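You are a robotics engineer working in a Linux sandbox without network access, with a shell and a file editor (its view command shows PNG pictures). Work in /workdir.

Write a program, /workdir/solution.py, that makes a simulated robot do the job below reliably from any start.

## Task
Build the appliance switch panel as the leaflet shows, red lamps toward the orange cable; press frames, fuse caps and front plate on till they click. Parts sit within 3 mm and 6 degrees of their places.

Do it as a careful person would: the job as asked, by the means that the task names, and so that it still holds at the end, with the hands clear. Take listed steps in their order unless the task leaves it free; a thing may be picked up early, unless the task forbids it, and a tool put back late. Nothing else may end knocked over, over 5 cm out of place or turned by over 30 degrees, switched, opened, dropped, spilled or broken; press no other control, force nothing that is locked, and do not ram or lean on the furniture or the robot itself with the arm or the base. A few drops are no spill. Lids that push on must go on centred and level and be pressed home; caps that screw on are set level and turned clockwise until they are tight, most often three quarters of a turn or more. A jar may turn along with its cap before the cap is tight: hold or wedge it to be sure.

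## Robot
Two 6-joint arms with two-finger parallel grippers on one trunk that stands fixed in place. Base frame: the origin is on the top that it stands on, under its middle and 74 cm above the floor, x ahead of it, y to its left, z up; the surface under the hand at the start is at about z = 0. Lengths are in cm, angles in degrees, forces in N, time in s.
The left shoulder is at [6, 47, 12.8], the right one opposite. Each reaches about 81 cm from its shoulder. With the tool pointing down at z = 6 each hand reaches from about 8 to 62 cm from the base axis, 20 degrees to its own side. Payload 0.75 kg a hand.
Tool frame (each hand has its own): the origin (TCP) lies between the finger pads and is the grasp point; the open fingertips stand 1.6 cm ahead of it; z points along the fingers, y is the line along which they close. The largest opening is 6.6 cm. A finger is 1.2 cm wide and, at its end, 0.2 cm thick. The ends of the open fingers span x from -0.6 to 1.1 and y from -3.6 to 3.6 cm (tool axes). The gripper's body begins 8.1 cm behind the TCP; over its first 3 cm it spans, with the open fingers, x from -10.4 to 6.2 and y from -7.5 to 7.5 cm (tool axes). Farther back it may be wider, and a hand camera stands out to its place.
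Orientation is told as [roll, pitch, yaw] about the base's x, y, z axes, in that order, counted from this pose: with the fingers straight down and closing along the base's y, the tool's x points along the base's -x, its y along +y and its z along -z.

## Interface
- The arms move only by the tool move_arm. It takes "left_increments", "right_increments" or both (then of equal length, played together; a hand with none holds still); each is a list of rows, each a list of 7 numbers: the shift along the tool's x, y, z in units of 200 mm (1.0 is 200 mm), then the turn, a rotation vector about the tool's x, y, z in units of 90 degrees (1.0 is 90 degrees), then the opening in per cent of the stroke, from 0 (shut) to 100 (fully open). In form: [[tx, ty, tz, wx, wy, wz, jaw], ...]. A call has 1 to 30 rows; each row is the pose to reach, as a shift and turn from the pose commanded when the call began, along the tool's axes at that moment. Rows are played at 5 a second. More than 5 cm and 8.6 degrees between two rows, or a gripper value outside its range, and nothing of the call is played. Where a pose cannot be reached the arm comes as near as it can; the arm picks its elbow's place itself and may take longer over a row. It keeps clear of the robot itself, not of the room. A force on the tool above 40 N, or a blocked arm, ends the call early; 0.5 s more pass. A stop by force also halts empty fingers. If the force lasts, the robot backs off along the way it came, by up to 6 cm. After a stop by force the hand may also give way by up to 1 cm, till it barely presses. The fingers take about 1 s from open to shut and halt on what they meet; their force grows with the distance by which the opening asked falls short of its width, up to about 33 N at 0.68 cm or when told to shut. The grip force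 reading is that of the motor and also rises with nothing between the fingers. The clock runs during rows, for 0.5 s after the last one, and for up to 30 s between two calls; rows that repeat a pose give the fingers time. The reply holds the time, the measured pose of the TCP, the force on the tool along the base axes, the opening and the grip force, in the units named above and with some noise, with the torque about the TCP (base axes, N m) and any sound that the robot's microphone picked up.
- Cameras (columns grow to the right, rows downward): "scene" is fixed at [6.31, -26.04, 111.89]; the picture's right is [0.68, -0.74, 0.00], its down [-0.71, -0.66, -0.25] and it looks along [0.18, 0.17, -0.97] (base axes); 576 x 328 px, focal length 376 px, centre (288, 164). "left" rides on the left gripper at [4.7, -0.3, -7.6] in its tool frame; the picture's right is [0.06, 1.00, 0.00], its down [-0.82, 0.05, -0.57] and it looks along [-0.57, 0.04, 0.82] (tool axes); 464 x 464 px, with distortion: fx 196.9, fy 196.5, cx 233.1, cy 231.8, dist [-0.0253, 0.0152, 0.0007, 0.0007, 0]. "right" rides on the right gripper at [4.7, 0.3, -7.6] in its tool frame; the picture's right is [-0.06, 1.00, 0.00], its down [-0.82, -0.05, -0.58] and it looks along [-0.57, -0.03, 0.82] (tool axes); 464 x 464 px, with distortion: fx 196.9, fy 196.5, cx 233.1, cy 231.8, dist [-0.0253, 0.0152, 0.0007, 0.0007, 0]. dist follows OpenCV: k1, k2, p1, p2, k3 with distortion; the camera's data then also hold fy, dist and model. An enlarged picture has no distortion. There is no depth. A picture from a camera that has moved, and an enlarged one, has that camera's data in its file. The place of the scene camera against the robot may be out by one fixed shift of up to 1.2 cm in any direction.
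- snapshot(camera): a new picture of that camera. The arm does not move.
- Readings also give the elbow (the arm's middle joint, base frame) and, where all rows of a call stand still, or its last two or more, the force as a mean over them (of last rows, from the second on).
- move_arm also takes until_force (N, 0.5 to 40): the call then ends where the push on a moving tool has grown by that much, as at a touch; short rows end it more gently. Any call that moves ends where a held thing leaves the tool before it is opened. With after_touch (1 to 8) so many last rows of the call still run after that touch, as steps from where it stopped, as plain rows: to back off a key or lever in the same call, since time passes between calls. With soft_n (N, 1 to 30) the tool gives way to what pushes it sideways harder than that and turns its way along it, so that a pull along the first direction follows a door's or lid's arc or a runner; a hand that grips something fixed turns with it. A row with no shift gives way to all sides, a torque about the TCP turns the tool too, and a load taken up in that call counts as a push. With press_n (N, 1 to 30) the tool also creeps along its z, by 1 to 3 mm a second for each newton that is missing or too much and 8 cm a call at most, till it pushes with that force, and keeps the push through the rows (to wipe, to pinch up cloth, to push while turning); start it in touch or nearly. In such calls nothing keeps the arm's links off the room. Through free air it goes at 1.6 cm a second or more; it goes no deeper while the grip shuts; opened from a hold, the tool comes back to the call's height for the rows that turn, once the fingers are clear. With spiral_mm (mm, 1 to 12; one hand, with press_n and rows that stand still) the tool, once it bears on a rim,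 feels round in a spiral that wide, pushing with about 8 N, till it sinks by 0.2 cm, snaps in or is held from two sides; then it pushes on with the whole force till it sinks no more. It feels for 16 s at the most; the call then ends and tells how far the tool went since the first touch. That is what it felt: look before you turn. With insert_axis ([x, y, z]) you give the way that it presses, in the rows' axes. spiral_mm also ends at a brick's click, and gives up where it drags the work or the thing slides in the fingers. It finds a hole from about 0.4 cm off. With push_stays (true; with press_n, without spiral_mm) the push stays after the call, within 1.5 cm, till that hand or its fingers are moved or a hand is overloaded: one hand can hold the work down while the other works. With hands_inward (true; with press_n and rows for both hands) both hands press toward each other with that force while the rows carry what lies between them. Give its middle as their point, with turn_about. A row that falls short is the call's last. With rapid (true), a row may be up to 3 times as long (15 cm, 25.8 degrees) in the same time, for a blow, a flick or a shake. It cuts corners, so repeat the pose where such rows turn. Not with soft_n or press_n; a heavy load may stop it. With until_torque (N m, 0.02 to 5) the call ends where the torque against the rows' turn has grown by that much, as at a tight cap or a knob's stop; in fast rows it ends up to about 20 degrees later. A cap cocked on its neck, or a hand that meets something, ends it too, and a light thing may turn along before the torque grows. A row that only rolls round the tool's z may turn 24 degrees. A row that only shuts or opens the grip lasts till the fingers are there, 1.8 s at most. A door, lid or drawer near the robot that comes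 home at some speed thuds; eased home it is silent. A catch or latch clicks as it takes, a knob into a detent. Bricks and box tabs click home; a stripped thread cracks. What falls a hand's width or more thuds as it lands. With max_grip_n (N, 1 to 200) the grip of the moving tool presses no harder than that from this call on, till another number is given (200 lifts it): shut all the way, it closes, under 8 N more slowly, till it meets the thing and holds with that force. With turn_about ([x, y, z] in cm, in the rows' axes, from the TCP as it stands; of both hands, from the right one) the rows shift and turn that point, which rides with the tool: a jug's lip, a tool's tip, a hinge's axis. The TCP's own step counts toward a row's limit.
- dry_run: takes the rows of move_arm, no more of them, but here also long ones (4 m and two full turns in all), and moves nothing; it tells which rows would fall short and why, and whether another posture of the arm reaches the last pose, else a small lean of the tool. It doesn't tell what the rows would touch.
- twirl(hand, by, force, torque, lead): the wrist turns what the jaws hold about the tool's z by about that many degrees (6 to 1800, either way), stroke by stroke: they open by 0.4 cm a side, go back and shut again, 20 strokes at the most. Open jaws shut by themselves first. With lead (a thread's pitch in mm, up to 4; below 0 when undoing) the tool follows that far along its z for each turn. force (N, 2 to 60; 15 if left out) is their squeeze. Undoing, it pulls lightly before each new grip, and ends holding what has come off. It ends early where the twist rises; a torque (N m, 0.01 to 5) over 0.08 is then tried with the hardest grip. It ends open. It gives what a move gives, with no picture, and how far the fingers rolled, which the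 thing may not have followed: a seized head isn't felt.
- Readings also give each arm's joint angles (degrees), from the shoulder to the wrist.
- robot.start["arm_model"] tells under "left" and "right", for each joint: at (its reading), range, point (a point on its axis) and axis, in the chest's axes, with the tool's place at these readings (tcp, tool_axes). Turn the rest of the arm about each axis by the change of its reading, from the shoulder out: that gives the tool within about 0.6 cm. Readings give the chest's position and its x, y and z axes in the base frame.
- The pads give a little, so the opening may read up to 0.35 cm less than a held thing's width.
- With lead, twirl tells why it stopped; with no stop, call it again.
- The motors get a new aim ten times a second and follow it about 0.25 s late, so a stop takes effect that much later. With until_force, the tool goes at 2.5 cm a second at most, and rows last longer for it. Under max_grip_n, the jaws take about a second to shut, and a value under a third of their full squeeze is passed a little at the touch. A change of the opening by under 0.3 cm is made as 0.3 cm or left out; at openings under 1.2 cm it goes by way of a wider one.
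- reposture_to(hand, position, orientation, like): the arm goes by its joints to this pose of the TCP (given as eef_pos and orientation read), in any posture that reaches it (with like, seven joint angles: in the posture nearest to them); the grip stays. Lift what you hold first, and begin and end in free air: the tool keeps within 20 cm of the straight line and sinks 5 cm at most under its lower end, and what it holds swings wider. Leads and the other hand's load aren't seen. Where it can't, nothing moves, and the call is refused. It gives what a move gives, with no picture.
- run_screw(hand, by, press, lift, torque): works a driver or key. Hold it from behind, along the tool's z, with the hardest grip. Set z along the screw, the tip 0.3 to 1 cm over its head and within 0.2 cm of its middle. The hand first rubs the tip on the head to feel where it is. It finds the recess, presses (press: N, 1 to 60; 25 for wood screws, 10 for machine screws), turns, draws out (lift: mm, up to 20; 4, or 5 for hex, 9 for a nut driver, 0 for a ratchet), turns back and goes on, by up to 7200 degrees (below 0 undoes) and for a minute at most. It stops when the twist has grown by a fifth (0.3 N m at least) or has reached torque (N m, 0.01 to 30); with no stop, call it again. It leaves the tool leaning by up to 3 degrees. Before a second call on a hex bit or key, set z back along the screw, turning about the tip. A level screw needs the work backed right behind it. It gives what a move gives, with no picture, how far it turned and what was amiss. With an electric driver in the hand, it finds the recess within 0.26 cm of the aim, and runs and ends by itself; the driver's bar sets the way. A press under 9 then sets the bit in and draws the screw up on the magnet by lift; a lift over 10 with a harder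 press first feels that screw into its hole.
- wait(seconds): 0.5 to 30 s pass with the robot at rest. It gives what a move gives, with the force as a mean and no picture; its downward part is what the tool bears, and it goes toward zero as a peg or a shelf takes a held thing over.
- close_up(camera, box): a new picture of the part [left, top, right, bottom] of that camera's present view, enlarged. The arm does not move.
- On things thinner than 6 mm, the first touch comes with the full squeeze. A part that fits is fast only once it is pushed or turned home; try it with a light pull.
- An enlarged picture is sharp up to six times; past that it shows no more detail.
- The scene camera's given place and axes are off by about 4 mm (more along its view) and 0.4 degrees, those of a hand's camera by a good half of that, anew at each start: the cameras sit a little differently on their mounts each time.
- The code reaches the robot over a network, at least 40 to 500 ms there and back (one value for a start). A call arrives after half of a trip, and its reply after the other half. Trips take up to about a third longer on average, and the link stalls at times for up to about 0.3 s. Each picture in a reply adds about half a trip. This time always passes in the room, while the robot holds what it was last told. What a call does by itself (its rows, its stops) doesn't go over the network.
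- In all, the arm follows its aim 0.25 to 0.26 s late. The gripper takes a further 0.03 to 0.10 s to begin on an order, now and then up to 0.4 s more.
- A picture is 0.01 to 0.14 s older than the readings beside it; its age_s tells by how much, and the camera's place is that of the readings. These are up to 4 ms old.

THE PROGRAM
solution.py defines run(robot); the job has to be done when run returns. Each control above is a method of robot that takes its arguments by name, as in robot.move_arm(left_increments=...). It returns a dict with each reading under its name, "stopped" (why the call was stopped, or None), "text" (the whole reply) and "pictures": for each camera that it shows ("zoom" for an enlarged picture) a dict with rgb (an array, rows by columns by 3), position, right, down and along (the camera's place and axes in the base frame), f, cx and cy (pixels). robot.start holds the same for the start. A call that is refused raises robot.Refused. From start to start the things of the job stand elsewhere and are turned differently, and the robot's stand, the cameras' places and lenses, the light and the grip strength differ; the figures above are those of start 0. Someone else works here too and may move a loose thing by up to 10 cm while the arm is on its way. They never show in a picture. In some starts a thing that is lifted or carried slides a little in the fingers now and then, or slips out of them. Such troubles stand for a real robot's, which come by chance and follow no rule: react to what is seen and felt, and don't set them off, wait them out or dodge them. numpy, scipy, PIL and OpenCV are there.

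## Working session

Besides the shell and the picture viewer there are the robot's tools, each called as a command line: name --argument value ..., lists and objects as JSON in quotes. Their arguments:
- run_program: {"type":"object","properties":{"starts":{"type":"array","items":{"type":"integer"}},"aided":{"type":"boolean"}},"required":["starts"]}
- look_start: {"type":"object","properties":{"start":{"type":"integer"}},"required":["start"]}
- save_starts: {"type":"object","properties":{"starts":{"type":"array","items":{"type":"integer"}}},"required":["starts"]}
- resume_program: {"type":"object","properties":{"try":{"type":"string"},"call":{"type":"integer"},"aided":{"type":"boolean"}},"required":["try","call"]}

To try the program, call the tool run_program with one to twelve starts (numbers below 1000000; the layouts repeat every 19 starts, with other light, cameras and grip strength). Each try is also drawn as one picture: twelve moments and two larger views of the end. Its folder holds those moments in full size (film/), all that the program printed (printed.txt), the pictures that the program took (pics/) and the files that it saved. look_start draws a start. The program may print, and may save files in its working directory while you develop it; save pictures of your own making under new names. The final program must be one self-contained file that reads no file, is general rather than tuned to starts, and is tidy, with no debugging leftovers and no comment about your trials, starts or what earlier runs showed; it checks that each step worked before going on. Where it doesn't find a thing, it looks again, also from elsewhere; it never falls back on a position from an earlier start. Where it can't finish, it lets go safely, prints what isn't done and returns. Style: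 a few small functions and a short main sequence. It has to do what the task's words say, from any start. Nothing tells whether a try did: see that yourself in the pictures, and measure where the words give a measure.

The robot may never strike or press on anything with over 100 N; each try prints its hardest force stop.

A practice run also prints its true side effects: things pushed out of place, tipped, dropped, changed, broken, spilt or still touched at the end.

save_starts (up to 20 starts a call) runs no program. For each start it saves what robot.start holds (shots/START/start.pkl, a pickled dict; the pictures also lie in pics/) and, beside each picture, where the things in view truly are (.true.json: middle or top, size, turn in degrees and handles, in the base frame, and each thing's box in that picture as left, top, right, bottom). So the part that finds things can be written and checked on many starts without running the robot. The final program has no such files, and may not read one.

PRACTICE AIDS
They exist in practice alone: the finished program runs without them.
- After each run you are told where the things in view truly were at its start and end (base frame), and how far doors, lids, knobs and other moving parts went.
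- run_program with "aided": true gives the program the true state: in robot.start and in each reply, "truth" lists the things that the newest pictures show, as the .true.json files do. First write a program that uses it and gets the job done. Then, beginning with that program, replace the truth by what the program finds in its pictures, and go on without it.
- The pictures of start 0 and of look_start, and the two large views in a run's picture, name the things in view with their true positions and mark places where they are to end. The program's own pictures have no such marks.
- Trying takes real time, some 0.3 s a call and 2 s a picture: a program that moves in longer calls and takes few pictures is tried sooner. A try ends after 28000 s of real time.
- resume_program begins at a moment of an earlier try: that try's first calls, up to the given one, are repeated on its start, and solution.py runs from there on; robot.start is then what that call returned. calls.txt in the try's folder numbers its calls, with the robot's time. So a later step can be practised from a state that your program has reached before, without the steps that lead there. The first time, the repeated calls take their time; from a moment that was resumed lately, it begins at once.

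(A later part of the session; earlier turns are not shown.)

```bash
cd /workdir && cat src/a_geom.py src/b_models.py src/c_vision.py
```

```text
import re
from contextlib import suppress

import cv2
import numpy as np
from scipy.ndimage import distance_transform_edt
from scipy.optimize import least_squares
from scipy.spatial import ConvexHull
from scipy.spatial.transform import Rotation

inv, norm = np.linalg.inv, np.linalg.norm


# ---------------------------------------------------------------- poses (4 x 4, cm and degrees)

def shift(x=0.0, y=0.0, z=0.0):
    pose = np.eye(4)
    pose[:3, 3] = x, y, z
    return pose


def turn(x=0.0, y=0.0, z=0.0):
    """The turn by a rotation vector."""
    pose = np.eye(4)
    pose[:3, :3] = cv2.Rodrigues(np.radians([float(x), float(y), float(z)]))[0]
    return pose


def twist(v):
    """The pose for six numbers: a shift, then a rotation vector."""
    return shift(*v[:3]) @ turn(*v[3:])


def untwist(pose):
    return np.r_[pose[:3, 3], Rotation.from_matrix(pose[:3, :3]).as_rotvec(degrees=True)]


def apply(pose, points):
    return np.asarray(points, float) @ pose[:3, :3].T + pose[:3, 3]


def heading(pose):
    return np.degrees(np.arctan2(pose[1, 0], pose[0, 0]))


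DOWN = turn(y=180)


class Mishap(Exception):
    """A try went wrong and may be made again."""


class Stuck(Exception):
    """A step cannot be done."""


# ---------------------------------------------------------------- shapes made of convex solids

class Solid:
    """A convex body with its faces, its edges and the brightness that it may show."""

    def __init__(self, points, paint):
        self.points, self.paint = np.array(points, float), paint
        hull = ConvexHull(self.points)
        faces = hull.equations
        self.planes = faces[np.unique(faces.round(4) + 0.0, axis=0, return_index=True)[1]]
        edges = {tuple(sorted(np.delete(corners, k)))
                 for face, corners, around in zip(faces, hull.simplices, hull.neighbors)
                 for k in range(3) if face[:3] @ faces[around[k], :3] < 0.9999}
        self.edges = self.points[np.array(sorted(edges))]


def block(x, y, z, paint):
    """A cuboid; a single number is a width about zero, a pair is a span."""
    spans = [(-s / 2, s / 2) if np.isscalar(s) else s for s in (x, y, z)]
    return Solid([(a, b, c) for a in spans[0] for b in spans[1] for c in spans[2]], paint)


def rod(profile, paint, x=0.0, y=0.0, sides=20):
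    """A round body about the z axis from (radius, height) pairs."""
    around = np.arange(sides) * 2 * np.pi / sides
    return Solid([(x + r * np.cos(a), y + r * np.sin(a), z) for r, z in profile for a in around], paint)


def moved(shape, pose):
    return [Solid(apply(pose, solid.points), solid.paint) for solid in shape]


def grid(length, width, z, xs, ys, paint):
    """A flat sheet with a window at each pair of the spans xs and ys."""
    x_cuts = [-length / 2, *np.ravel(xs), length / 2]
    y_cuts = [-width / 2, *np.ravel(ys), width / 2]
    return ([block(span, width, z, paint) for span in zip(x_cuts[::2], x_cuts[1::2])] +
            [block(row, span, z, paint) for row in xs for span in zip(y_cuts[::2], y_cuts[1::2])])
# ---------------------------------------------------------------- the parts

# darkest and brightest shade, log of red and of blue over green, and how far the hue may stray
PAINTS = dict(any=(.15, .75, 0, 0, 1), white=(.75, .95, 0, 0, .07), black=(.002, .24, 0, .04, .15),
              grey=(.35, .62, -.03, .06, .07), steel=(.25, .8, -.01, .04, .08), brass=(.25, .9, .17, -.5, .1),
              brown=(.1, .24, .27, -.22, .08), wood=(.3, .7, .15, -.27, .08), yellow=(.35, .8, .18, -1.1, .12),
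              red=(.15, .5, 1.5, -.15, .25), green=(.12, .55, -.65, -.48, .12), blue=(.12, .55, -.45, .65, .12),
              orange=(.15, .6, .7, -.7, .15), dark=(.002, .18, 0, 0, 3), finger=(0, .1, 0, 0, .2))
SLOTS = (3.81, 1.27, -1.27, -3.81)


def windows(width):
    return [(y - width / 2, y + width / 2) for y in SLOTS[::-1]]


def module(paint, top):
    return [block(3.95, 2.16, (0, 2.15), "black"), block(5, 2.47, (2.15, 2.42), "white"),
            block(3.17, 2, (2.42, top), paint)]


def switch(paint):
    rocker = [(x, y, z) for y in (-.88, .88) for x, z in ((-1.58, 3.4), (.7, 3.4), (-1.58, 3.48), (.7, 3.63))]
    return module(paint, 3.48) + [block((.87, 1.41), 1.22, (3.48, 3.68), "red"), Solid(rocker, paint)]


BOX = ([block((-9.48, 11.47), 20.96, (-5.45, -3.7), "brown"), block(13.8, 10.8, (-3.7, -3.19), "white")] +
       grid(14.62, 14.61, (-3.7, 0), [(-6.9, 6.9)], [(-5.4, 5.4)], "white") +
       [rod([(.245, 0), (.245, .62), (.12, .92)], "brass", x, y, 12) for x in (-3, 3) for y in (-6.05, 6.05)] +
       [block((9, 10.4), .9, (-3.7, -1.5), "orange")])
CABLE = (9.7, 0, -1.7)
RIM = [(x, y, 0) for x in (-6, -4.5, -1, 1, 4.5, 6) for y in (-6.3, 6.3)]
FRAME = grid(5.7, 11.5, (0, .6), [(-2.06, 2.06)], windows(2.32), "grey") + [
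    block(x, sorted((end * y0, end * y1)), (0, .6), "grey") for end in (-1, 1)
    for x, y0, y1 in ((5.7, 6.37, 6.7), ((-2.85, -.31), 5.75, 6.37), ((.31, 2.85), 5.75, 6.37))]
HOLDER = module("white", 3.63) + [rod([(.53, 3.63), (.53, 4.08)], "brass"), rod([(.37, 4), (.37, 4.085)], "black")]
FERRULE = [(.268, 0), (.318, .05), (.318, .465), (.296, .49)]
FUSE = [rod(FERRULE, "steel", sides=16), rod([(.296, .49), (.296, 2.05)], "dark", sides=16),
        rod([(r, 2.54 - z) for r, z in FERRULE], "steel", sides=16)]
RACKED_FUSE = [rod([(.39, 1.19), (.39, 1.2)], "dark"), rod([(.296, 1.2), (.296, 2.05)], "dark"), FUSE[2]]
CAP = [rod([(.815, 0), (.805, 1.6), (.73, 1.7)], "black")]
PLATE = (grid(14.6, 14.6, (1, 1.3), [(-4.7, -1.3), (1.3, 4.7)], windows(2.2), "steel") +
         grid(14.6, 14.6, (0, 1), [(-7.1, 7.1)], [(-7.1, 7.1)], "steel"))


def fingers(opening):
    """The front part of both fingers in the tool's frame."""
    return [Solid([(x, side * (opening / 2 + y), z) for x, y, z in
                   [(x, y, 1.6) for x in (-.256, .819) for y in (0, .02)] +
                   [(x, y, -2.5) for x in (-1.674, 1.62) for y in (.427, 1.871)]], "finger") for side in (-1, 1)]


def knuckles(opening):
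    """What the gripper hides of a hand's picture behind its fingers."""
    return [Solid([(x, side * (opening / 2 + y), z) for low, inner, z in ((-1.67, .43, -2.5), (-2.9, .77, -6))
                   for x in (low, 1.7) for y in (inner, 9)], "finger") for side in (-1, 1)]


TIP = np.array([0.27, 0, 1.6])
# ---------------------------------------------------------------- fitting shapes to pictures

class Picture:
    """An undistorted picture and the pose of its camera."""

    def __init__(self, shot, pose, white=(1, 1, 1)):
        self.rgb = shot["rgb"] / np.float32(255 * np.asarray(white))
        self.f, self.centre, self.pose = shot["f"], np.array([shot["cx"], shot["cy"]]), pose
        self.size = np.array(self.rgb.shape[1::-1])
        self.soft, self.tints, self.maps = {}, None, {}

    def project(self, points):
        seen = apply(inv(self.pose), points)
        return self.f * seen[..., :2] / np.maximum(seen[..., 2:], 0.1) + self.centre

    def rays(self, pixels):
        pixels = np.asarray(pixels, float)
        flat = np.concatenate([(pixels - self.centre) / self.f, np.ones(pixels.shape[:-1] + (1,))], -1)
        return flat @ self.pose[:3, :3].T

    def on_level(self, pixels, z):
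        rays = self.rays(pixels)
        return self.pose[:3, 3] + rays * ((z - self.pose[2, 3]) / rays[..., 2:])

    def holds(self, pixels, margin=0):
        return np.all((pixels >= margin) & (pixels <= self.size - margin), -1)

    def colours(self, pixels, blur=0.8):
        if blur not in self.soft:
            self.soft[blur] = cv2.GaussianBlur(self.rgb, (0, 0), blur)
        at = (np.asarray(pixels) - 0.5).astype(np.float32)
        flat = at.reshape(-1, at.shape[-2] if at.ndim > 2 else 1, 2)
        got = cv2.remap(self.soft[blur], flat[..., 0], flat[..., 1], cv2.INTER_LINEAR, borderMode=cv2.BORDER_REPLICATE)
        return got.reshape(at.shape[:-1] + (3,))

    def paint(self, name):
        """How well each pixel agrees with a paint, from 0 to 1."""
        if self.tints is None:
            red, green, blue = cv2.split(cv2.GaussianBlur(self.rgb, (0, 0), 1) + 0.03)
            self.tints = (red + green + blue) / 3 - 0.03, np.log(red / green), np.log(blue / green)
        if name not in self.maps:
            (shade, a, b), (dark, bright, hue_a, hue_b, stray) = self.tints, PAINTS[name]
            full = np.clip((a * hue_a + b * hue_b) / (hue_a ** 2 + hue_b ** 2 + 1e-6), 0.5, 1.1)
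            self.maps[name] = (np.clip(2 * shade / dark - 1, 0, 1) * np.clip(1 + (bright - shade) / 0.2, 0, 1) *
                               np.exp(-((a - full * hue_a) ** 2 + (b - full * hue_b) ** 2) / (2 * stray ** 2)))
        return self.maps[name]

    def most(self, name, point, radius):
        """The best agreement with a paint within a radius of a point."""
        (x, y), span = self.project(point), radius * self.f / norm(point - self.pose[:3, 3])
        top, bottom, left, right = np.clip([y - span, y + span + 1, x - span, x + span + 1], 0, None).astype(int)
        return float(self.paint(name)[top:bottom, left:right].max(initial=0))


def cast(scene, eye, rays):
    """Follows rays into (solid, pose) pairs: depth, number of the solid (-1: none) and face normal."""
    depth, which, normal = np.full(len(rays), 1e4), np.full(len(rays), -1), np.zeros((len(rays), 3))
    unit = rays / norm(rays, axis=1)[:, None]
    for number, (solid, pose) in enumerate(scene):
        corners = apply(pose, solid.points) - eye
        middle = corners.mean(0)
        near = np.flatnonzero(middle @ middle - (unit @ middle) ** 2 <= ((corners - middle) ** 2).sum(1).max())
        facing = solid.planes[:, :3] @ pose[:3, :3].T
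        slope = rays[near] @ facing.T
        reach = -(facing @ (eye - pose[:3, 3]) + solid.planes[:, 3]) / np.where(slope == 0, 1e-9, slope)
        entry = np.where(slope < 0, reach, -1e9)
        enter, leave = entry.max(1), np.where(slope >= 0, reach, 1e9).min(1)
        hit = (enter < leave) & (enter > 0) & (enter < depth[near])
        depth[near[hit]], which[near[hit]], normal[near[hit]] = enter[hit], number, facing[entry[hit].argmax(1)]
    return depth, which, normal


def placed(shape, pose):
    return [(solid, pose) for solid in shape]


def outline(picture, shape, pose, others=(), step=5.0):
    """Points on the edges of a shape that the picture shows, their tangents, and which side is brighter."""
    edges = np.concatenate([solid.edges for solid in shape])
    ends = picture.project(apply(pose, edges))
    lengths = np.minimum(norm(ends[:, 1] - ends[:, 0], axis=1), 1500)
    marks = np.arange(step / 2, lengths.sum(), step)
    on = np.searchsorted(np.cumsum(lengths), marks)
    share = (np.cumsum(lengths)[on] - marks) / lengths[on]
    tangents = edges[on, 1] - edges[on, 0]
    points = edges[on, 0] + tangents * share[:, None]
    tangents = tangents / norm(tangents, axis=1)[:, None]
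    inside = picture.holds(picture.project(apply(pose, points)), 5)
    points, tangents = points[inside], tangents[inside]
    pixels, across = edge_pixels(picture, pose, points, tangents)
    scene = placed(shape, pose) + list(others)
    offsets = np.array([0, -1.2, 1.2, -5, 5])[:, None, None] * across
    depth, which, normal = (a.reshape(5, len(points), *a.shape[1:]) for a in
                            cast(scene, picture.pose[:3, 3], picture.rays(pixels + offsets).reshape(-1, 3)))
    own = apply(inv(picture.pose) @ pose, points)[:, 2]
    hidden = (depth[0] < own - 0.06) | ((which[3:] >= len(shape)) & (depth[3:] < own - 0.5)).any(0)
    paints = [solid.paint for solid, _ in scene] + ["any"]
    kind = np.array([paints.index(p) for p in paints])[which]
    crease = (normal[1] * normal[2]).sum(1) < 0.85
    border = (kind[1] != kind[2]) | (np.abs(depth[1] - depth[2]) > 0.35)
    mine = ((which[1:3] >= 0) & (which[1:3] < len(shape))).any(0)
    shade = np.array([PAINTS[p][:2] for p in paints])[which]
    shade = shade * np.where((which >= 0) & (normal[..., 2] < 0.6), 0.6, 1)[..., None] ** [1, 0.3]
    side = np.where(shade[2, :, 0] > 0.8 * shade[1, :, 1], 1, np.where(shade[1, :, 0] > 0.8 * shade[2, :, 1], -1, 0))
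    side = np.where(kind[1] == kind[2], 0, side)
    weight = np.where(kind[1] == kind[2], np.where(shade[1, :, 1] < 0.3, 0.0, 0.4), 1.0)
    keep = ~hidden & mine & (crease | border) & (weight > 0)
    return points[keep], tangents[keep], side[keep], weight[keep]


def edge_pixels(picture, pose, points, tangents):
    pixels = picture.project(apply(pose, points))
    along = picture.project(apply(pose, points + 0.01 * tangents)) - pixels
    along /= norm(along, axis=-1)[..., None] + 1e-12
    return pixels, along[..., ::-1] * [1, -1]


def contrast(picture, pixels, across, side, offsets, blur):
    """How much of an edge of the expected kind lies at each offset from each point."""
    along = across[:, None, ::-1] * [1, -1]
    line = pixels[:, None] + offsets[None, :, None] * across[:, None]
    change = sum(picture.colours(line + k * along + blur * across[:, None], blur) -
                 picture.colours(line + k * along - blur * across[:, None], blur) for k in (-1.5, 1.5)) / 2
    light = change.mean(-1)
    tint = norm(change - light[..., None], axis=-1)
    return np.where(side[:, None] * light < -0.005, 0.3 * tint, np.hypot(light, 1.2 * tint))


def slopes_of(picture, pose, points, pixels, across):
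    """How many pixels each edge point moves across its edge for each of the six ways to change a pose."""
    moved = np.array([picture.project(apply(pose @ nudge, points)) for nudge in NUDGES])
    return ((moved - pixels) * across).sum(-1).T / 1e-3


def slide(picture, pose, edges, reach):
    """The pose shifted, by up to a reach along each of its axes, so that the most edges lie on edges."""
    points, tangents, side, weight = (column[::len(edges[0]) // 500 + 1] for column in edges)
    pixels, across = edge_pixels(picture, pose, points, tangents)
    slopes = slopes_of(picture, pose, points, pixels, across)[:, :3] * reach
    _, spans, ways = np.linalg.svd(slopes * np.sqrt(2 / len(points)), full_matrices=False)
    step = max(1.0, spans[0] / 20)
    ticks = [np.arange(-int(span / step), int(span / step) + 1) * step / (span + 1e-6) for span in spans]
    moves = np.stack(np.meshgrid(*ticks), -1).reshape(-1, 3) @ ways
    moves = moves[norm(moves, axis=1) < 1.1]
    seen = contrast(picture, pixels, across, side, np.arange(-50, 51) * step, round(0.8 * step, 1))
    seen = weight[:, None] * seen / (seen + 0.08)
    votes = np.take_along_axis(seen, np.clip(np.rint(slopes @ moves.T / step).astype(int) + 50, 0, 100), 1).sum(0)
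    return pose @ shift(*moves[np.argmax(votes * (1 - 0.05 * (moves ** 2).sum(1)))] * reach)


def matches(picture, pose, edges, window):
    """For each edge point: its pixel, its normal, the offset of the edge that is seen, and a weight."""
    points, tangents, side, weight = edges
    pixels, across = edge_pixels(picture, pose, points, tangents)
    step = max(0.5, window / 10)
    offsets = np.arange(-np.ceil(window / step) - 1, np.ceil(window / step) + 2) * step
    seen = contrast(picture, pixels, across, side, offsets, 0.8 if window < 6 else 1.2)
    before, at, after = seen[:, :-2], seen[:, 1:-1], seen[:, 2:]
    peaks = np.where((at >= before) & (at > after), at * np.exp(-(offsets[1:-1] / window) ** 2), 0)
    best = peaks.argmax(1)[:, None]
    before, at, after, peak = (np.take_along_axis(a, best, 1)[:, 0] for a in (before, at, after, peaks))
    found = offsets[best[:, 0] + 1] + step * 0.5 * (after - before) / np.maximum(2 * at - before - after, 1e-6)
    return pixels, across, found, weight * (peak > 0.008) * at ** 2 / (at ** 2 + 0.04 ** 2)


class Fit:
    """The pose of a shape refined on its edges in some pictures.

    spread is how far the guess may be out along and about the shape's own axes, reach how far to search.
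    The result has the pose, the share of the edges that were seen, and the doubt that is left in each axis."""

    def __init__(self, pictures, shape, guess, others=(), spread=(1, 1, 1, 5, 5, 5), reach=0.0, step=5.0):
        self.pose, self.share, self.count, self.doubt = guess, 0.0, 0, np.array(spread, float)
        prior = np.diag(1 / np.square(self.doubt))
        for rounds, windows in enumerate(((14, 11, 9), (7, 5, 4), (3, 2.5, 2, 2))[0 if reach else 1:]):
            views = [(p, outline(p, shape, self.pose, others, step)) for p in pictures]
            views = [view for view in views if len(view[1][0]) >= 8]
            if not views:
                return
            if reach and not rounds:
                self.pose = slide(views[0][0], self.pose, views[0][1], reach * self.doubt[:3] / self.doubt[:3].max())
                windows = windows * (max(spread[3:]) > 3)
            for window in windows:
                self.improve(views, window, guess, prior)

    def improve(self, views, window, guess, prior):
        slopes, gaps, weights, wanted = [], [], [], 0
        for picture, edges in views:
            pixels, across, found, weight = matches(picture, self.pose, edges, window)
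            slopes.append(slopes_of(picture, self.pose, edges[0], pixels, across))
            gaps.append(found)
            weights.append(weight)
            wanted += edges[3].sum()
        slopes, gaps, weights = np.concatenate(slopes), np.concatenate(gaps), np.concatenate(weights)
        change, off = np.zeros(6), untwist(inv(guess) @ self.pose)
        for scale in (0.8, 0.5, 0.35, 0.35):
            trust = weights / (1 + ((gaps - slopes @ change) / (scale * window)) ** 2) ** 2
            pull = slopes.T * trust / (0.6 * window) ** 2
            change = np.linalg.solve(pull @ slopes + prior, pull @ gaps - prior @ off)
        self.pose = self.pose @ twist(change)
        self.share = weights[np.abs(gaps - slopes @ change) < 1.3].sum() / wanted
        self.count, self.doubt = len(gaps), np.sqrt(np.diag(inv(pull @ slopes + prior)))


NUDGES = [twist(v) for v in np.eye(6) * 1e-3]
```

```bash
cd /workdir && cat src/d_arm.py src/f_world.py
```

```text
# ---------------------------------------------------------------- the arms

LINKS = [shift(*link) for link in ((0, 0, 0), (0, 0, 0), (6, 0, 30), (0, 0, 30), (0, 0, 0), (0, 0, 0))]
AXES = np.eye(3)[[2, 1, 1, 2, 1, 2]]
TOOL = 19.97
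RANGES = np.array([(-170, 170), (-100, 67), (36, 172), (-120, 120), (18, 121), (-167, 167)])
FRICTION = np.array([.15, .75, .5, .08, .12, .1])
STIFFNESS = np.array([3.4, 5, 4.5, 1.5, 1.6, .5])
WIGGLE = np.array([0, -.4, 0, 0, 0, 0])
GAIN = 0.6
FINE_JOINTS = [1, 3, 4, 5]
STROKE, FOCAL, CENTRE = 6.6, 197, 232


class Hand:
    """One arm. Its joints are kept as the motors read them; with the offsets they give the true pose."""

    def __init__(self, robot, name):
        self.robot, self.name, self.side = robot, name, 1 if name == "left" else -1
        self.shoulder = np.add(robot.start["chest position"], (6, 47 * self.side, 0))
        self.offsets = np.zeros(6)
        self.mount = self.nominal = turn(z=-3.45 * self.side) @ shift(4.7, 0, -7.6) @ turn(y=-35) @ turn(z=90)
        self.clicked, self.load, self.white = False, None, np.ones(3)
        self.read(robot.start)
        self.aim, self.jaw = self.joints.copy(), self.opening
        self.bias, self.way = np.array([0, 0, -.3, 0, 0, 0]), np.zeros(6)

    def forward(self, joints):
        pose = shift(*self.shoulder)
        for link, axis, degrees in zip(LINKS, AXES, joints):
            pose = pose @ link @ turn(*axis * degrees)
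        return pose @ shift(z=TOOL)

    def inverse(self, pose):
        x, y, z = wrist = pose[:3, 3] - TOOL * pose[:3, 2] - self.shoulder
        upper, fore, reach = np.hypot(6, 30), 30, norm(wrist)
        bend = np.arccos(np.clip((reach ** 2 - upper ** 2 - fore ** 2) / (2 * upper * fore), -1, 1))
        rise = np.arctan2(np.hypot(x, y), z) - np.arctan2(fore * np.sin(bend), upper + fore * np.cos(bend))
        arm = np.degrees([np.arctan2(y, x), rise - np.arctan2(6, 30), bend + np.arctan2(6, 30)])
        rest = (inv(turn(z=arm[0]) @ turn(y=arm[1] + arm[2])) @ pose)[:3, :3]
        return np.r_[arm, np.degrees([np.arctan2(rest[1, 2], rest[0, 2]), np.arccos(min(rest[2, 2], 1)),
                                      np.arctan2(rest[2, 1], -rest[2, 0])])]

    def joints_for(self, pose):
        return self.inverse(pose) - self.offsets

    def room(self, pose):
        """How many degrees the arm has left at this pose before a joint's limit or the robot's mast."""
        joints, arm = self.joints_for(pose), (pose[:3, 3] - TOOL * pose[:3, 2] - self.shoulder)[:2]
        mast = norm(self.shoulder[:2] + arm * np.clip(-self.shoulder[:2] @ arm / (arm @ arm), 0, 1))
        return min((joints - RANGES[:, 0]).min(), (RANGES[:, 1] - joints).min(), 3 * (mast - 7))

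    def pose_at(self, joints):
        return self.forward(joints + self.offsets)

    @property
    def pose(self):
        return self.pose_at(self.joints)

    def fingers(self):
        return placed(fingers(self.opening - 0.1) + knuckles(self.opening), self.pose)

    def carried(self):
        return placed(self.load.part.kind.shape, self.pose @ self.load.pose) if self.load else []

    def empty(self):
        return not self.load or self.opening < self.load.grip.width - 0.45

    def read(self, reply):
        pose = shift(*reply[self.name + "_eef_pos"])
        pose[:3, :3] = Rotation.from_euler("xyz", reply[self.name + "_orientation"], degrees=True).as_matrix()
        self.joints, self.opening = self.inverse(pose @ DOWN), reply[self.name + "_opening"]
        for sound in re.findall("snap|pop", " ".join(re.findall("heard:.*", reply["text"]))):
            self.clicked = sound == "snap"
        return reply

    def longest_row(self, rows):
        """The longest step between rows of joint angles, as a share of what a row may be."""
        poses = [self.forward(row) for row in rows]
        steps = np.array([untwist(inv(a) @ b) for a, b in zip(poses, poses[1:])])
        return max(norm(steps[:, :3], axis=1).max() / 4.6, norm(steps[:, 3:], axis=1).max() / 8,
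                   np.abs(rows[1] - rows[0]).max() / 8)

    def send(self, aims, **options):
        """Plays a list of aims for the joints, cut into rows and calls of lawful size."""
        rows = [self.aim]
        for aim in aims:
            start, count = rows[-1], 1
            while (excess := self.longest_row(np.linspace(start, aim, count + 1))) > 1:
                count = int(count * excess) + 1
            rows += list(np.linspace(start, aim, count + 1)[1:])
        for first in range(1, len(rows), 22):
            part, back = rows[first:first + 22], inv(self.forward(self.aim))
            steps = [[*untwist(back @ self.forward(q)) / [20, 20, 20, 90, 90, 90], 100 * min(self.jaw / STROKE, 1)]
                     for q in part]
            options[self.name + "_increments"] = np.round(steps, 6).tolist()
            reply = self.read(self.robot.move_arm(**options))
            self.aim, reply["stopped"] = part[-1], reply["stopped"] or "out of reach" in reply["text"]
            if reply["stopped"]:
                self.aim, self.way = self.joints.copy(), np.zeros(6)
                break
        if self.load and self.empty():
            raise Mishap("it slipped out of the fingers")
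        return reply

    def follow(self, path):
        """Moves the joints along a path; each aim leads its joint by what friction holds back."""
        last, way, lead, aims, moved = self.joints, self.way, self.aim - self.joints, [], np.zeros(6, bool)
        for joints in path:
            moves = np.abs(joints - last) > 0.02
            way = np.where(moves, np.sign(joints - last), way)
            lead = np.where(moves, self.bias + FRICTION * way, lead)
            aims.append(joints + lead)
            last, moved = joints, moved | moves
        reply = self.send(aims[:-1] + [aims[-1] + WIGGLE, aims[-1], aims[-1]])
        if not reply["stopped"]:
            self.bias += GAIN * moved * (self.aim - self.joints - self.bias - FRICTION * way)
            self.bias, self.way = np.clip(self.bias, -2, 2), way
        return reply

    def go(self, path):
        """Follows a path that should be free."""
        if self.follow(path)["stopped"]:
            raise Mishap("the arm was stopped on its way")

    def line(self, pose):
        """Joint angles along the straight way to a pose."""
        start = self.pose
        step = untwist(inv(start) @ pose)
        count = int(max(norm(step[:3]) / 2.5, norm(step[3:]) / 6)) + 1
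        return [self.joints_for(start @ twist(step * (k + 1) / count)) for k in range(count)]

    def within_reach(self, pose):
        """Joint angles for a pose, or for one nearer to the middle of the arm's reach."""
        outward = (pose[:3, 3] - TOOL * pose[:3, 2] - self.shoulder) * [1, 1, 0]
        inward = outward * (40 / norm(outward) - 1)
        options = [shift(*inward * share) @ pose for share in np.arange(0, 1.01, 0.05)]
        best = next((p for p in options if self.room(p) > 0), pose)
        return np.clip(self.joints_for(best), *RANGES.T)

    def travel(self, pose, height=16.0):
        """Goes up, across at no less than a height, and down to a pose."""
        start = self.pose
        ends = [[self.within_reach(shift(z=rise) @ p) for rise in np.linspace(0, max(height - p[2, 3], 0), 4)]
                for p in (start, pose)]
        across = []
        for joints in np.linspace(ends[0][-1], ends[1][-1], 8)[1:-1]:
            there = self.pose_at(joints)
            across.append(self.within_reach(shift(z=max(height - there[2, 3], 0)) @ there))
        path = [self.joints] + ends[0][1:] + across + ends[1][::-1]
        self.go([b for a, b in zip(path, path[1:]) if np.abs(b - a).max() > 0.01] or path[-1:])

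    def rise(self, height):
        self.follow(self.line(shift(z=height) @ self.pose))

    def trim(self, pose, point, free):
        """The joint angles that bring a point of the tool to where the pose has it, moving only some joints."""
        def miss(joints):
            there = self.pose_at(joints)
            return np.r_[apply(there, point) - apply(pose, point), untwist(there @ inv(pose))[3:] * [.02, .02, .06]]
        joints = self.joints.copy()
        for _ in range(2):
            slopes = np.array([(miss(joints + 0.01 * np.eye(6)[k]) - miss(joints)) / 0.01 for k in free]).T
            joints[free] -= np.linalg.solve(slopes.T @ slopes + 1e-5 * np.eye(len(free)), slopes.T @ miss(joints))
        return joints

    def miss(self, pose, point=TIP):
        """How far a point of the tool is from where a pose has it."""
        return apply(self.pose, point) - apply(pose, point)

    def settle(self, pose, point=TIP, within=0.1, tries=4):
        """Goes straight to a pose and trims until a point of the tool is there."""
        self.go(self.line(pose))
        for _ in range(tries):
            miss = self.miss(pose, point)
            if norm(miss[:2]) < within and abs(miss[2]) < within + 0.05:
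                break
            self.go([self.trim(pose, point, FINE_JOINTS if norm(miss) < 0.35 else list(range(6)))])

    def set_jaw(self, opening):
        self.jaw = opening
        self.send([self.aim] * 5)

    def feel_in(self, radius):
        """Feels round for a hole below with a light push, then lets the push off."""
        down = self.forward(self.aim)[:3, :3].T @ [0, 0, -1]
        self.send([self.aim] * 5, press_n=6, spiral_mm=10 * radius, insert_axis=down.round(4).tolist())
        self.aim = self.joints + self.bias

    def renew_aim(self):
        """Makes the commanded pose known again after a call in which the arm sought its own way."""
        pose = self.forward(self.aim)
        angles = Rotation.from_matrix((pose @ inv(DOWN))[:3, :3]).as_euler("xyz", degrees=True)
        like = self.read(self.robot.wait(seconds=0.5))[self.name + "_joint angles"]
        with suppress(self.robot.Refused):
            self.read(self.robot.reposture_to(hand=self.name, position=pose[:3, 3].round(3).tolist(),
                                              orientation=angles.round(3).tolist(), like=like))

    def press(self, point):
        """Pushes straight down with a point of the tool, harder step by step, until it clicks or slides off."""
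        rest, start = self.joints + self.bias, apply(self.pose, point)
        levers = [start[2] - apply(self.pose_at(self.joints + 0.01 * axis), point)[2] for axis in np.eye(6)]
        for newtons in range(6, 43, 3):
            lead = newtons * np.degrees(levers) / STIFFNESS
            reply = self.send([rest + lead + np.clip(2 * lead, -FRICTION, FRICTION)] * 2)
            note("   press", newtons, apply(self.pose, point), np.array(reply[self.name + "_contact_force"]), "heard" in reply["text"]); raw(self, reply)
            if self.clicked or reply["stopped"] or norm((apply(self.pose, point) - start)[:2]) > 0.7:
                break
        self.send([rest])

    def viewpoint(self, point, distance, yaw=0.0, lean=0.0):
        """A pose from which the camera has a point clear of the fingers, leaning over as far as the reach needs."""
        x, y, _ = np.subtract(point, self.shoulder)
        for lean in np.arange(lean, 60, 4):
            tool = turn(*np.array([y, -x, 0]) * lean / np.hypot(x, y)) @ turn(z=yaw) @ DOWN @ turn(y=5)
            pose = shift(*point) @ tool @ turn(y=-5) @ shift(z=-distance) @ turn(y=5) @ shift(*-self.mount[:3, 3])
            if self.room(pose) > 0:
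                return pose

    def look(self, point, radius):
        """An enlarged picture of what lies within a radius of a point."""
        x, y, z = apply(inv(self.pose @ self.mount), point)
        half = np.clip(FOCAL * radius * norm([x, y, z]) / z ** 2, 39, 230)
        middle = np.clip(CENTRE + FOCAL * np.array([x, y]) / z, half, 464 - half)
        box = np.rint(np.r_[middle - half, middle + half]).astype(int).tolist()
        shot = self.robot.close_up(camera=self.name, box=box)["pictures"]["zoom"]
        return Picture(shot, self.pose @ self.mount, self.white)
# ---------------------------------------------------------------- what lies where

BOX_HEIGHT = 6.65
BENCH = [block((-60, 60), 160, (-9, -6.65), "any"), block((-14, 18), 88, (-6.65, -5.45), "wood"),
         Solid([(18.6 + x + 0.79 * z, y, z - 6.65) for x in (-1.2, 9) for y in (-22, 22) for z in (0, 28)], "any")]
GROUNDS = (0, 1, len(BENCH))  # the solids of a scene on which loose parts lie: table, board and the box's base
ON_BASE = [rod([(radius, 0), (radius, height)], "finger", x, y) for x, y, radius, height in
           ((0, 0, 6, 3), (0, 0, 3, 110), (6, 47, 11.3, 3), (6, 47, 8.8, 18), (6, -47, 11.3, 3), (6, -47, 8.8, 18))]
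TILES = [(x, y * side) for side in (1, -1) for x, y in ((39, 39), (19, 39), (19, 13), (39, 13))]
FRINGE = [(x, y * side) for side in (1, -1) for x, y in ((29, 26), (10, 24), (30, 58), (47, 26), (26, 2))]
BOX_VIEWS = ((0, 0, 25), (-90, 20, 25), (0, 30, 25), (90, 10, 25), (0, 0, 16))
DOUBTS = np.r_[5, 5, .2, 10, np.tile([2, .7, .7, 3, 1.5, 4, .2, .2, .2, .25, .25, .25], 2)]


def levelled(pose):
    return shift(*pose[:2, 3], BOX_HEIGHT) @ turn(z=heading(pose))


class Part:
    def __init__(self, kind, pose):
        self.kind, self.pose, self.seated, self.colour = kind, pose, False, None

    @property
    def middle(self):
        return apply(self.pose, self.kind.middle)


class World:
    """The two hands, the box and the parts that have been found."""

    def __init__(self, robot):
        self.hands = [Hand(robot, "left"), Hand(robot, "right")]
        self.box, self.parts, self.stands = Part(KINDS["box"], shift(33, 0, BOX_HEIGHT)), [], []
        self.bench, self.box_seen = self.box.pose, False
        self.busy, self.failures, self.hint = self.hands[0], [], None

    def panel(self):
        """The box and the parts that sit in it, as one shape."""
        return BOX + [solid for part in self.parts if part.seated
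                      for solid in moved(part.kind.shape, inv(self.box.pose) @ part.pose)]

    def scene(self, but=()):
        return (placed(BENCH, self.bench) + placed(BOX, self.box.pose) + placed(ON_BASE, np.eye(4)) +
                [item for part in self.parts if part not in but for item in placed(part.kind.shape, part.pose)])

    def levels(self, picture):
        """A function that tells how high the bench or the panel is where a pixel shows it."""
        eye, scene = picture.pose[:3, 3], self.scene([part for part in self.parts if not part.seated])
        def level(pixel):
            ray = picture.rays([pixel])
            return eye[2] + ray[0, 2] * min(cast(scene, eye, ray)[0][0], 200)
        return level

    def failed_at(self, kind, point):
        """The hands and grips with which a part at about this point could not be taken."""
        return [(hand, grip) for other, at, hand, grip in self.failures if other is kind and norm(at - point) < 1]

    def use(self, hand):
        """Parks the other hand, out of this one's way."""
        for other in self.hands:
            park = shift(28, 42 * other.side, 25) @ DOWN
            if other is not hand and norm(other.pose[:3, 3] - park[:3, 3]) > 4:
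                self.busy = other
                other.travel(park, 22)
        self.busy = hand or self.busy
        return hand

    def nearest_hand(self, point):
        return min(self.hands, key=lambda hand: norm(hand.shoulder - point))

    def find_box(self):
        kind = self.box.kind
        for x, y in [(33, 0)] + TILES:
            hand = self.use(self.nearest_hand((x, y, 0)))
            hand.travel(hand.viewpoint((x, y, 5), 38), 22)
            picture = hand.look((x, y, 5), 22)
            spotter = Spotter(picture, kind, norm(picture.pose[:3, 3] - (x, y, 5)))
            for _, pose in spotter.best(lambda pixel: BOX_HEIGHT - 5.45, lambda pixel: True, 4)[:1]:
                fits = [Fit([picture], self.panel(), pose @ turn(z=yaw), hand.fingers() + hand.carried(),
                            (2, 2, 2, 5, 5, 5), 1.5) for yaw in (0, 90, 180, 270)]
                fit = max(fits, key=lambda fit: fit.share + picture.most("orange", apply(fit.pose, CABLE), 0.6))
                note("box", [round(f.share, 2) for f in fits], [picture.most("orange", apply(f.pose, CABLE), 0.6) for f in fits])
                if fit.share > 0.45:
                    return self.move_box(levelled(fit.pose))
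        raise Stuck("the switch box was not found")

    def calibrate(self):
        """Learns each arm's joint offsets, camera mount and colour cast from views of the box and of the fingers."""
        start, sights = self.box.pose, []
        for hand in self.hands:
            self.use(hand)
            seen = 0
            for yaw, lean, distance in BOX_VIEWS + BOX_VIEWS:
                hand.jaw = STROKE if distance > 20 else 4
                hand.travel(hand.viewpoint(self.box.pose[:3, 3], distance, yaw, lean), 18 if seen > 2 else 22)
                picture = hand.look(self.box.pose[:3, 3], 11 if seen else 14)
                guess = self.box.pose if seen else Spotter(picture, self.box.kind, distance).polish(self.box.pose)[1]
                for reach in (3, 0.6):
                    fit = Fit([picture], BOX, guess, hand.fingers(), (3, 3, 2, 5, 5, 5), reach)
                    guess = fit.pose
                note("calibrate", hand.name, yaw, lean, distance, round(fit.share, 2))
                if fit.share > 0.6:
                    sights.append((hand, hand.joints, inv(picture.pose) @ fit.pose))
                    rim = np.median(picture.colours(picture.project(apply(fit.pose, RIM))), 0)
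                    seen += 1
                    hand.white = hand.white * (rim / rim.mean()) ** (1 / seen)
                    note("white", hand.white, rim)
                if distance < 20:
                    picture = hand.look(hand.pose[:3, 3], 4)
                    fit = Fit([picture], fingers(hand.opening), hand.pose, (), (.3,) * 6, 0.5)
                    note("fingers", round(fit.share, 2), untwist(inv(hand.pose) @ fit.pose))
                    sights += [(hand, None, inv(picture.pose) @ fit.pose @ shift(x=.06))] * int(fit.share > 0.65)
                self.adjust(start, sights)
                if seen >= len(BOX_VIEWS):
                    break
            if seen < 3:
                raise Stuck("the box could not be measured")

    def adjust(self, start, sights):
        def misses(values):
            self.box.pose = self.bench = start @ shift(*values[:3]) @ turn(z=values[3])
            for hand, own in zip(self.hands, values[4:].reshape(2, 12)):
                hand.offsets, hand.mount = own[:6], hand.nominal @ twist(own[6:])
            return np.concatenate([values / DOUBTS] + [
                untwist(hand.mount @ seen) / (.04, .04, .05, .5, .5, .5) if joints is None else
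                untwist(inv(self.box.pose) @ hand.pose_at(joints) @ hand.mount @ seen) / (.03, .03, .04, .12, .12, .08)
                for hand, joints, seen in sights])
        misses(least_squares(misses, np.zeros(28), loss="soft_l1", f_scale=2, x_scale=DOUBTS, xtol=1e-4).x)

    def track_box(self, hand, loose=()):
        """Measures the box with the parts in it anew: it stands loose, and the arm's errors change with its posture."""
        shape, others = self.panel(), hand.fingers() + hand.carried()
        others += [item for part in loose for item in placed(part.kind.shape, part.pose)]
        pictures, guess = [], levelled(self.box.pose)
        for radius, reach in ((8, 0.6), (16, 1.5)):
            pictures.insert(0, hand.look(apply(hand.pose, (0, 0, 4)), radius))
            near, far = (Fit(pictures, shape, guess, others, (.5, .5, .15, .15, .15, 1.5), r) for r in (0, reach))
            fit = far if far.share > near.share + 0.02 else near
            if fit.share > 0.45 and fit.count > 600:
                break
        note("panel", [round(f.share, 2) for f in (near, far)], fit.count, untwist(inv(self.box.pose) @ fit.pose), picture=pictures[0], items=[("box", fit.pose)] + [(p.kind.name, fit.pose @ inv(self.box.pose) @ p.pose) for p in self.parts if p.seated], fingers=(hand.opening, hand.pose))
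        self.box_seen = False
        if fit.share > (0.24 if hand.load and hand.load.part.kind.name == "plate" else 0.35):
            self.move_box(fit.pose)

    def move_box(self, pose):
        change, self.box_seen = pose @ inv(self.box.pose), True
        for part in [part for part in self.parts if part.seated] + [self.box]:
            part.pose = change @ part.pose

    def recognise(self, hand, kind, guess, but=(), margin=1.0):
        """Looks closely for a part near a guess; returns its pose and how well it agrees with the picture."""
        middle = apply(guess, kind.middle)
        picture = hand.look(middle, 1.3 * kind.radius + margin)
        spotter = Spotter(picture, kind, norm(middle - picture.pose[:3, 3]))
        near = picture.project(middle), spotter.size * (0.6 + margin / kind.radius)
        options = [(0, guess), spotter.polish(guess)] + spotter.best(
            self.levels(picture), lambda pixel: norm(pixel - near[0]) < near[1], 4)[:2]
        others, results = self.scene(but) + hand.fingers(), []
        for _, pose in options:
            upright = kind.period == 1 and pose[2, 2] > 0.9
            spread = (.6, .6, .15, 1, 1, .1) if upright else (.6, .6, .6, 6, 6, 6)
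            fit = Fit([picture], kind.shape, pose, others, spread, 0.15 * kind.radius)
            paints = max(spotter.score(fit.pose), (fit.share - 0.1) * kind.large)
            results.append(((paints + fit.share) / 2 - max(0.45 - fit.share, 0), fit.pose))
        quality, pose = max(results, key=lambda result: result[0] + 0.08 * (result is results[0]))
        pose = kind.rested(picture, pose, others)
        note("recognise", kind.name, apply(pose, kind.middle), round(angle(pose[:3, 2], (0, 0, 1))), round(heading(pose)), f"{quality:.2f} {quality:.2f}", picture=picture, guess=guess, found=pose, kind=kind.name, fingers=(hand.opening, hand.pose))
        return kind.nearest(pose, guess), quality, picture

    def taken(self, kind, point):
        """Whether a known part is at a point, so that no part of this kind can be."""
        def inside(part):
            low, high = part.kind.corners.min(0) - (0.3, 0.3, 3), part.kind.corners.max(0) + 0.3
            local = apply(inv(part.pose), point)
            twin = part.kind is kind and norm(point - part.middle) < 0.7 * kind.radius
            return twin or np.all((local > low) & (local < high))
        return any(inside(part) for part in self.parts)

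    def missing(self):
        families = [part.kind.family for part in self.parts]
        return [kind for kind in KINDS.values() if families.count(kind.family) < KIT.get(kind.family, 0)]

    def worth_a_look(self, kind, point):
        """Whether a missing part of this kind could be at a point, within reach."""
        return (kind in self.missing() and 0 < point[0] < 58 and abs(point[1]) < 68 and
                not self.taken(kind, point) and len(self.failed_at(kind, point)) < 3)

    def scan(self, hand, point, radius, sure):
        """Adds the missing parts that the hand sees, with more than some sureness, within a radius of a point."""
        picture = hand.look(point, radius)
        eye = picture.pose[:3, 3]
        note("scan", point, picture=picture, fingers=(hand.opening, hand.pose))
        for kind in self.missing():
            scene, tried = self.scene() + hand.fingers(), []

            def free(pixel):
                return cast(scene, eye, picture.rays([pixel]))[1][0] in GROUNDS

            for score, guess in Spotter(picture, kind, norm(eye - point)).best(self.levels(picture), free, 10):
                middle = apply(guess, kind.middle)
                if (score < sure - 0.08 or not self.worth_a_look(kind, middle) or
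                        any(norm(middle - other) < 0.7 * kind.radius for other in tried)):
                    continue
                tried.append(middle)
                pose, quality, _ = self.recognise(hand, kind, guess)
                if quality > sure and not self.taken(kind, apply(pose, kind.middle)):
                    self.parts.append(Part(kind, pose))
                    self.stands += [(pose[:2, 3], kind.radius + 1)] * (kind.stand > 0)

    def survey(self, sure=0.6):
        """Looks at one place after another until no part is missing."""
        places = TILES + FRINGE
        if self.hint is not None:
            places = [self.hint] + sorted(places, key=lambda place: norm(place - self.hint))
        for x, y in places:
            if not self.missing():
                break
            hand = self.use(self.nearest_hand((x, y, 0)))
            hand.jaw = STROKE
            hand.travel(hand.viewpoint((x, y, 2), 38), 22)
            self.scan(hand, np.array((x, y, 2)), 16.5, sure)

    def lose(self, part, near):
        """Gives up the place of a part; it will be looked for near a point first."""
        self.parts.remove(part)
        self.hint = near[:2]


KIT = {"plate": 1, "frame": 2, "blue switch": 1, "green switch": 1, "yellow switch": 1, "fuse module": 4,
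       "black switch": 1, "cap": 4, "fuse": 4}
```

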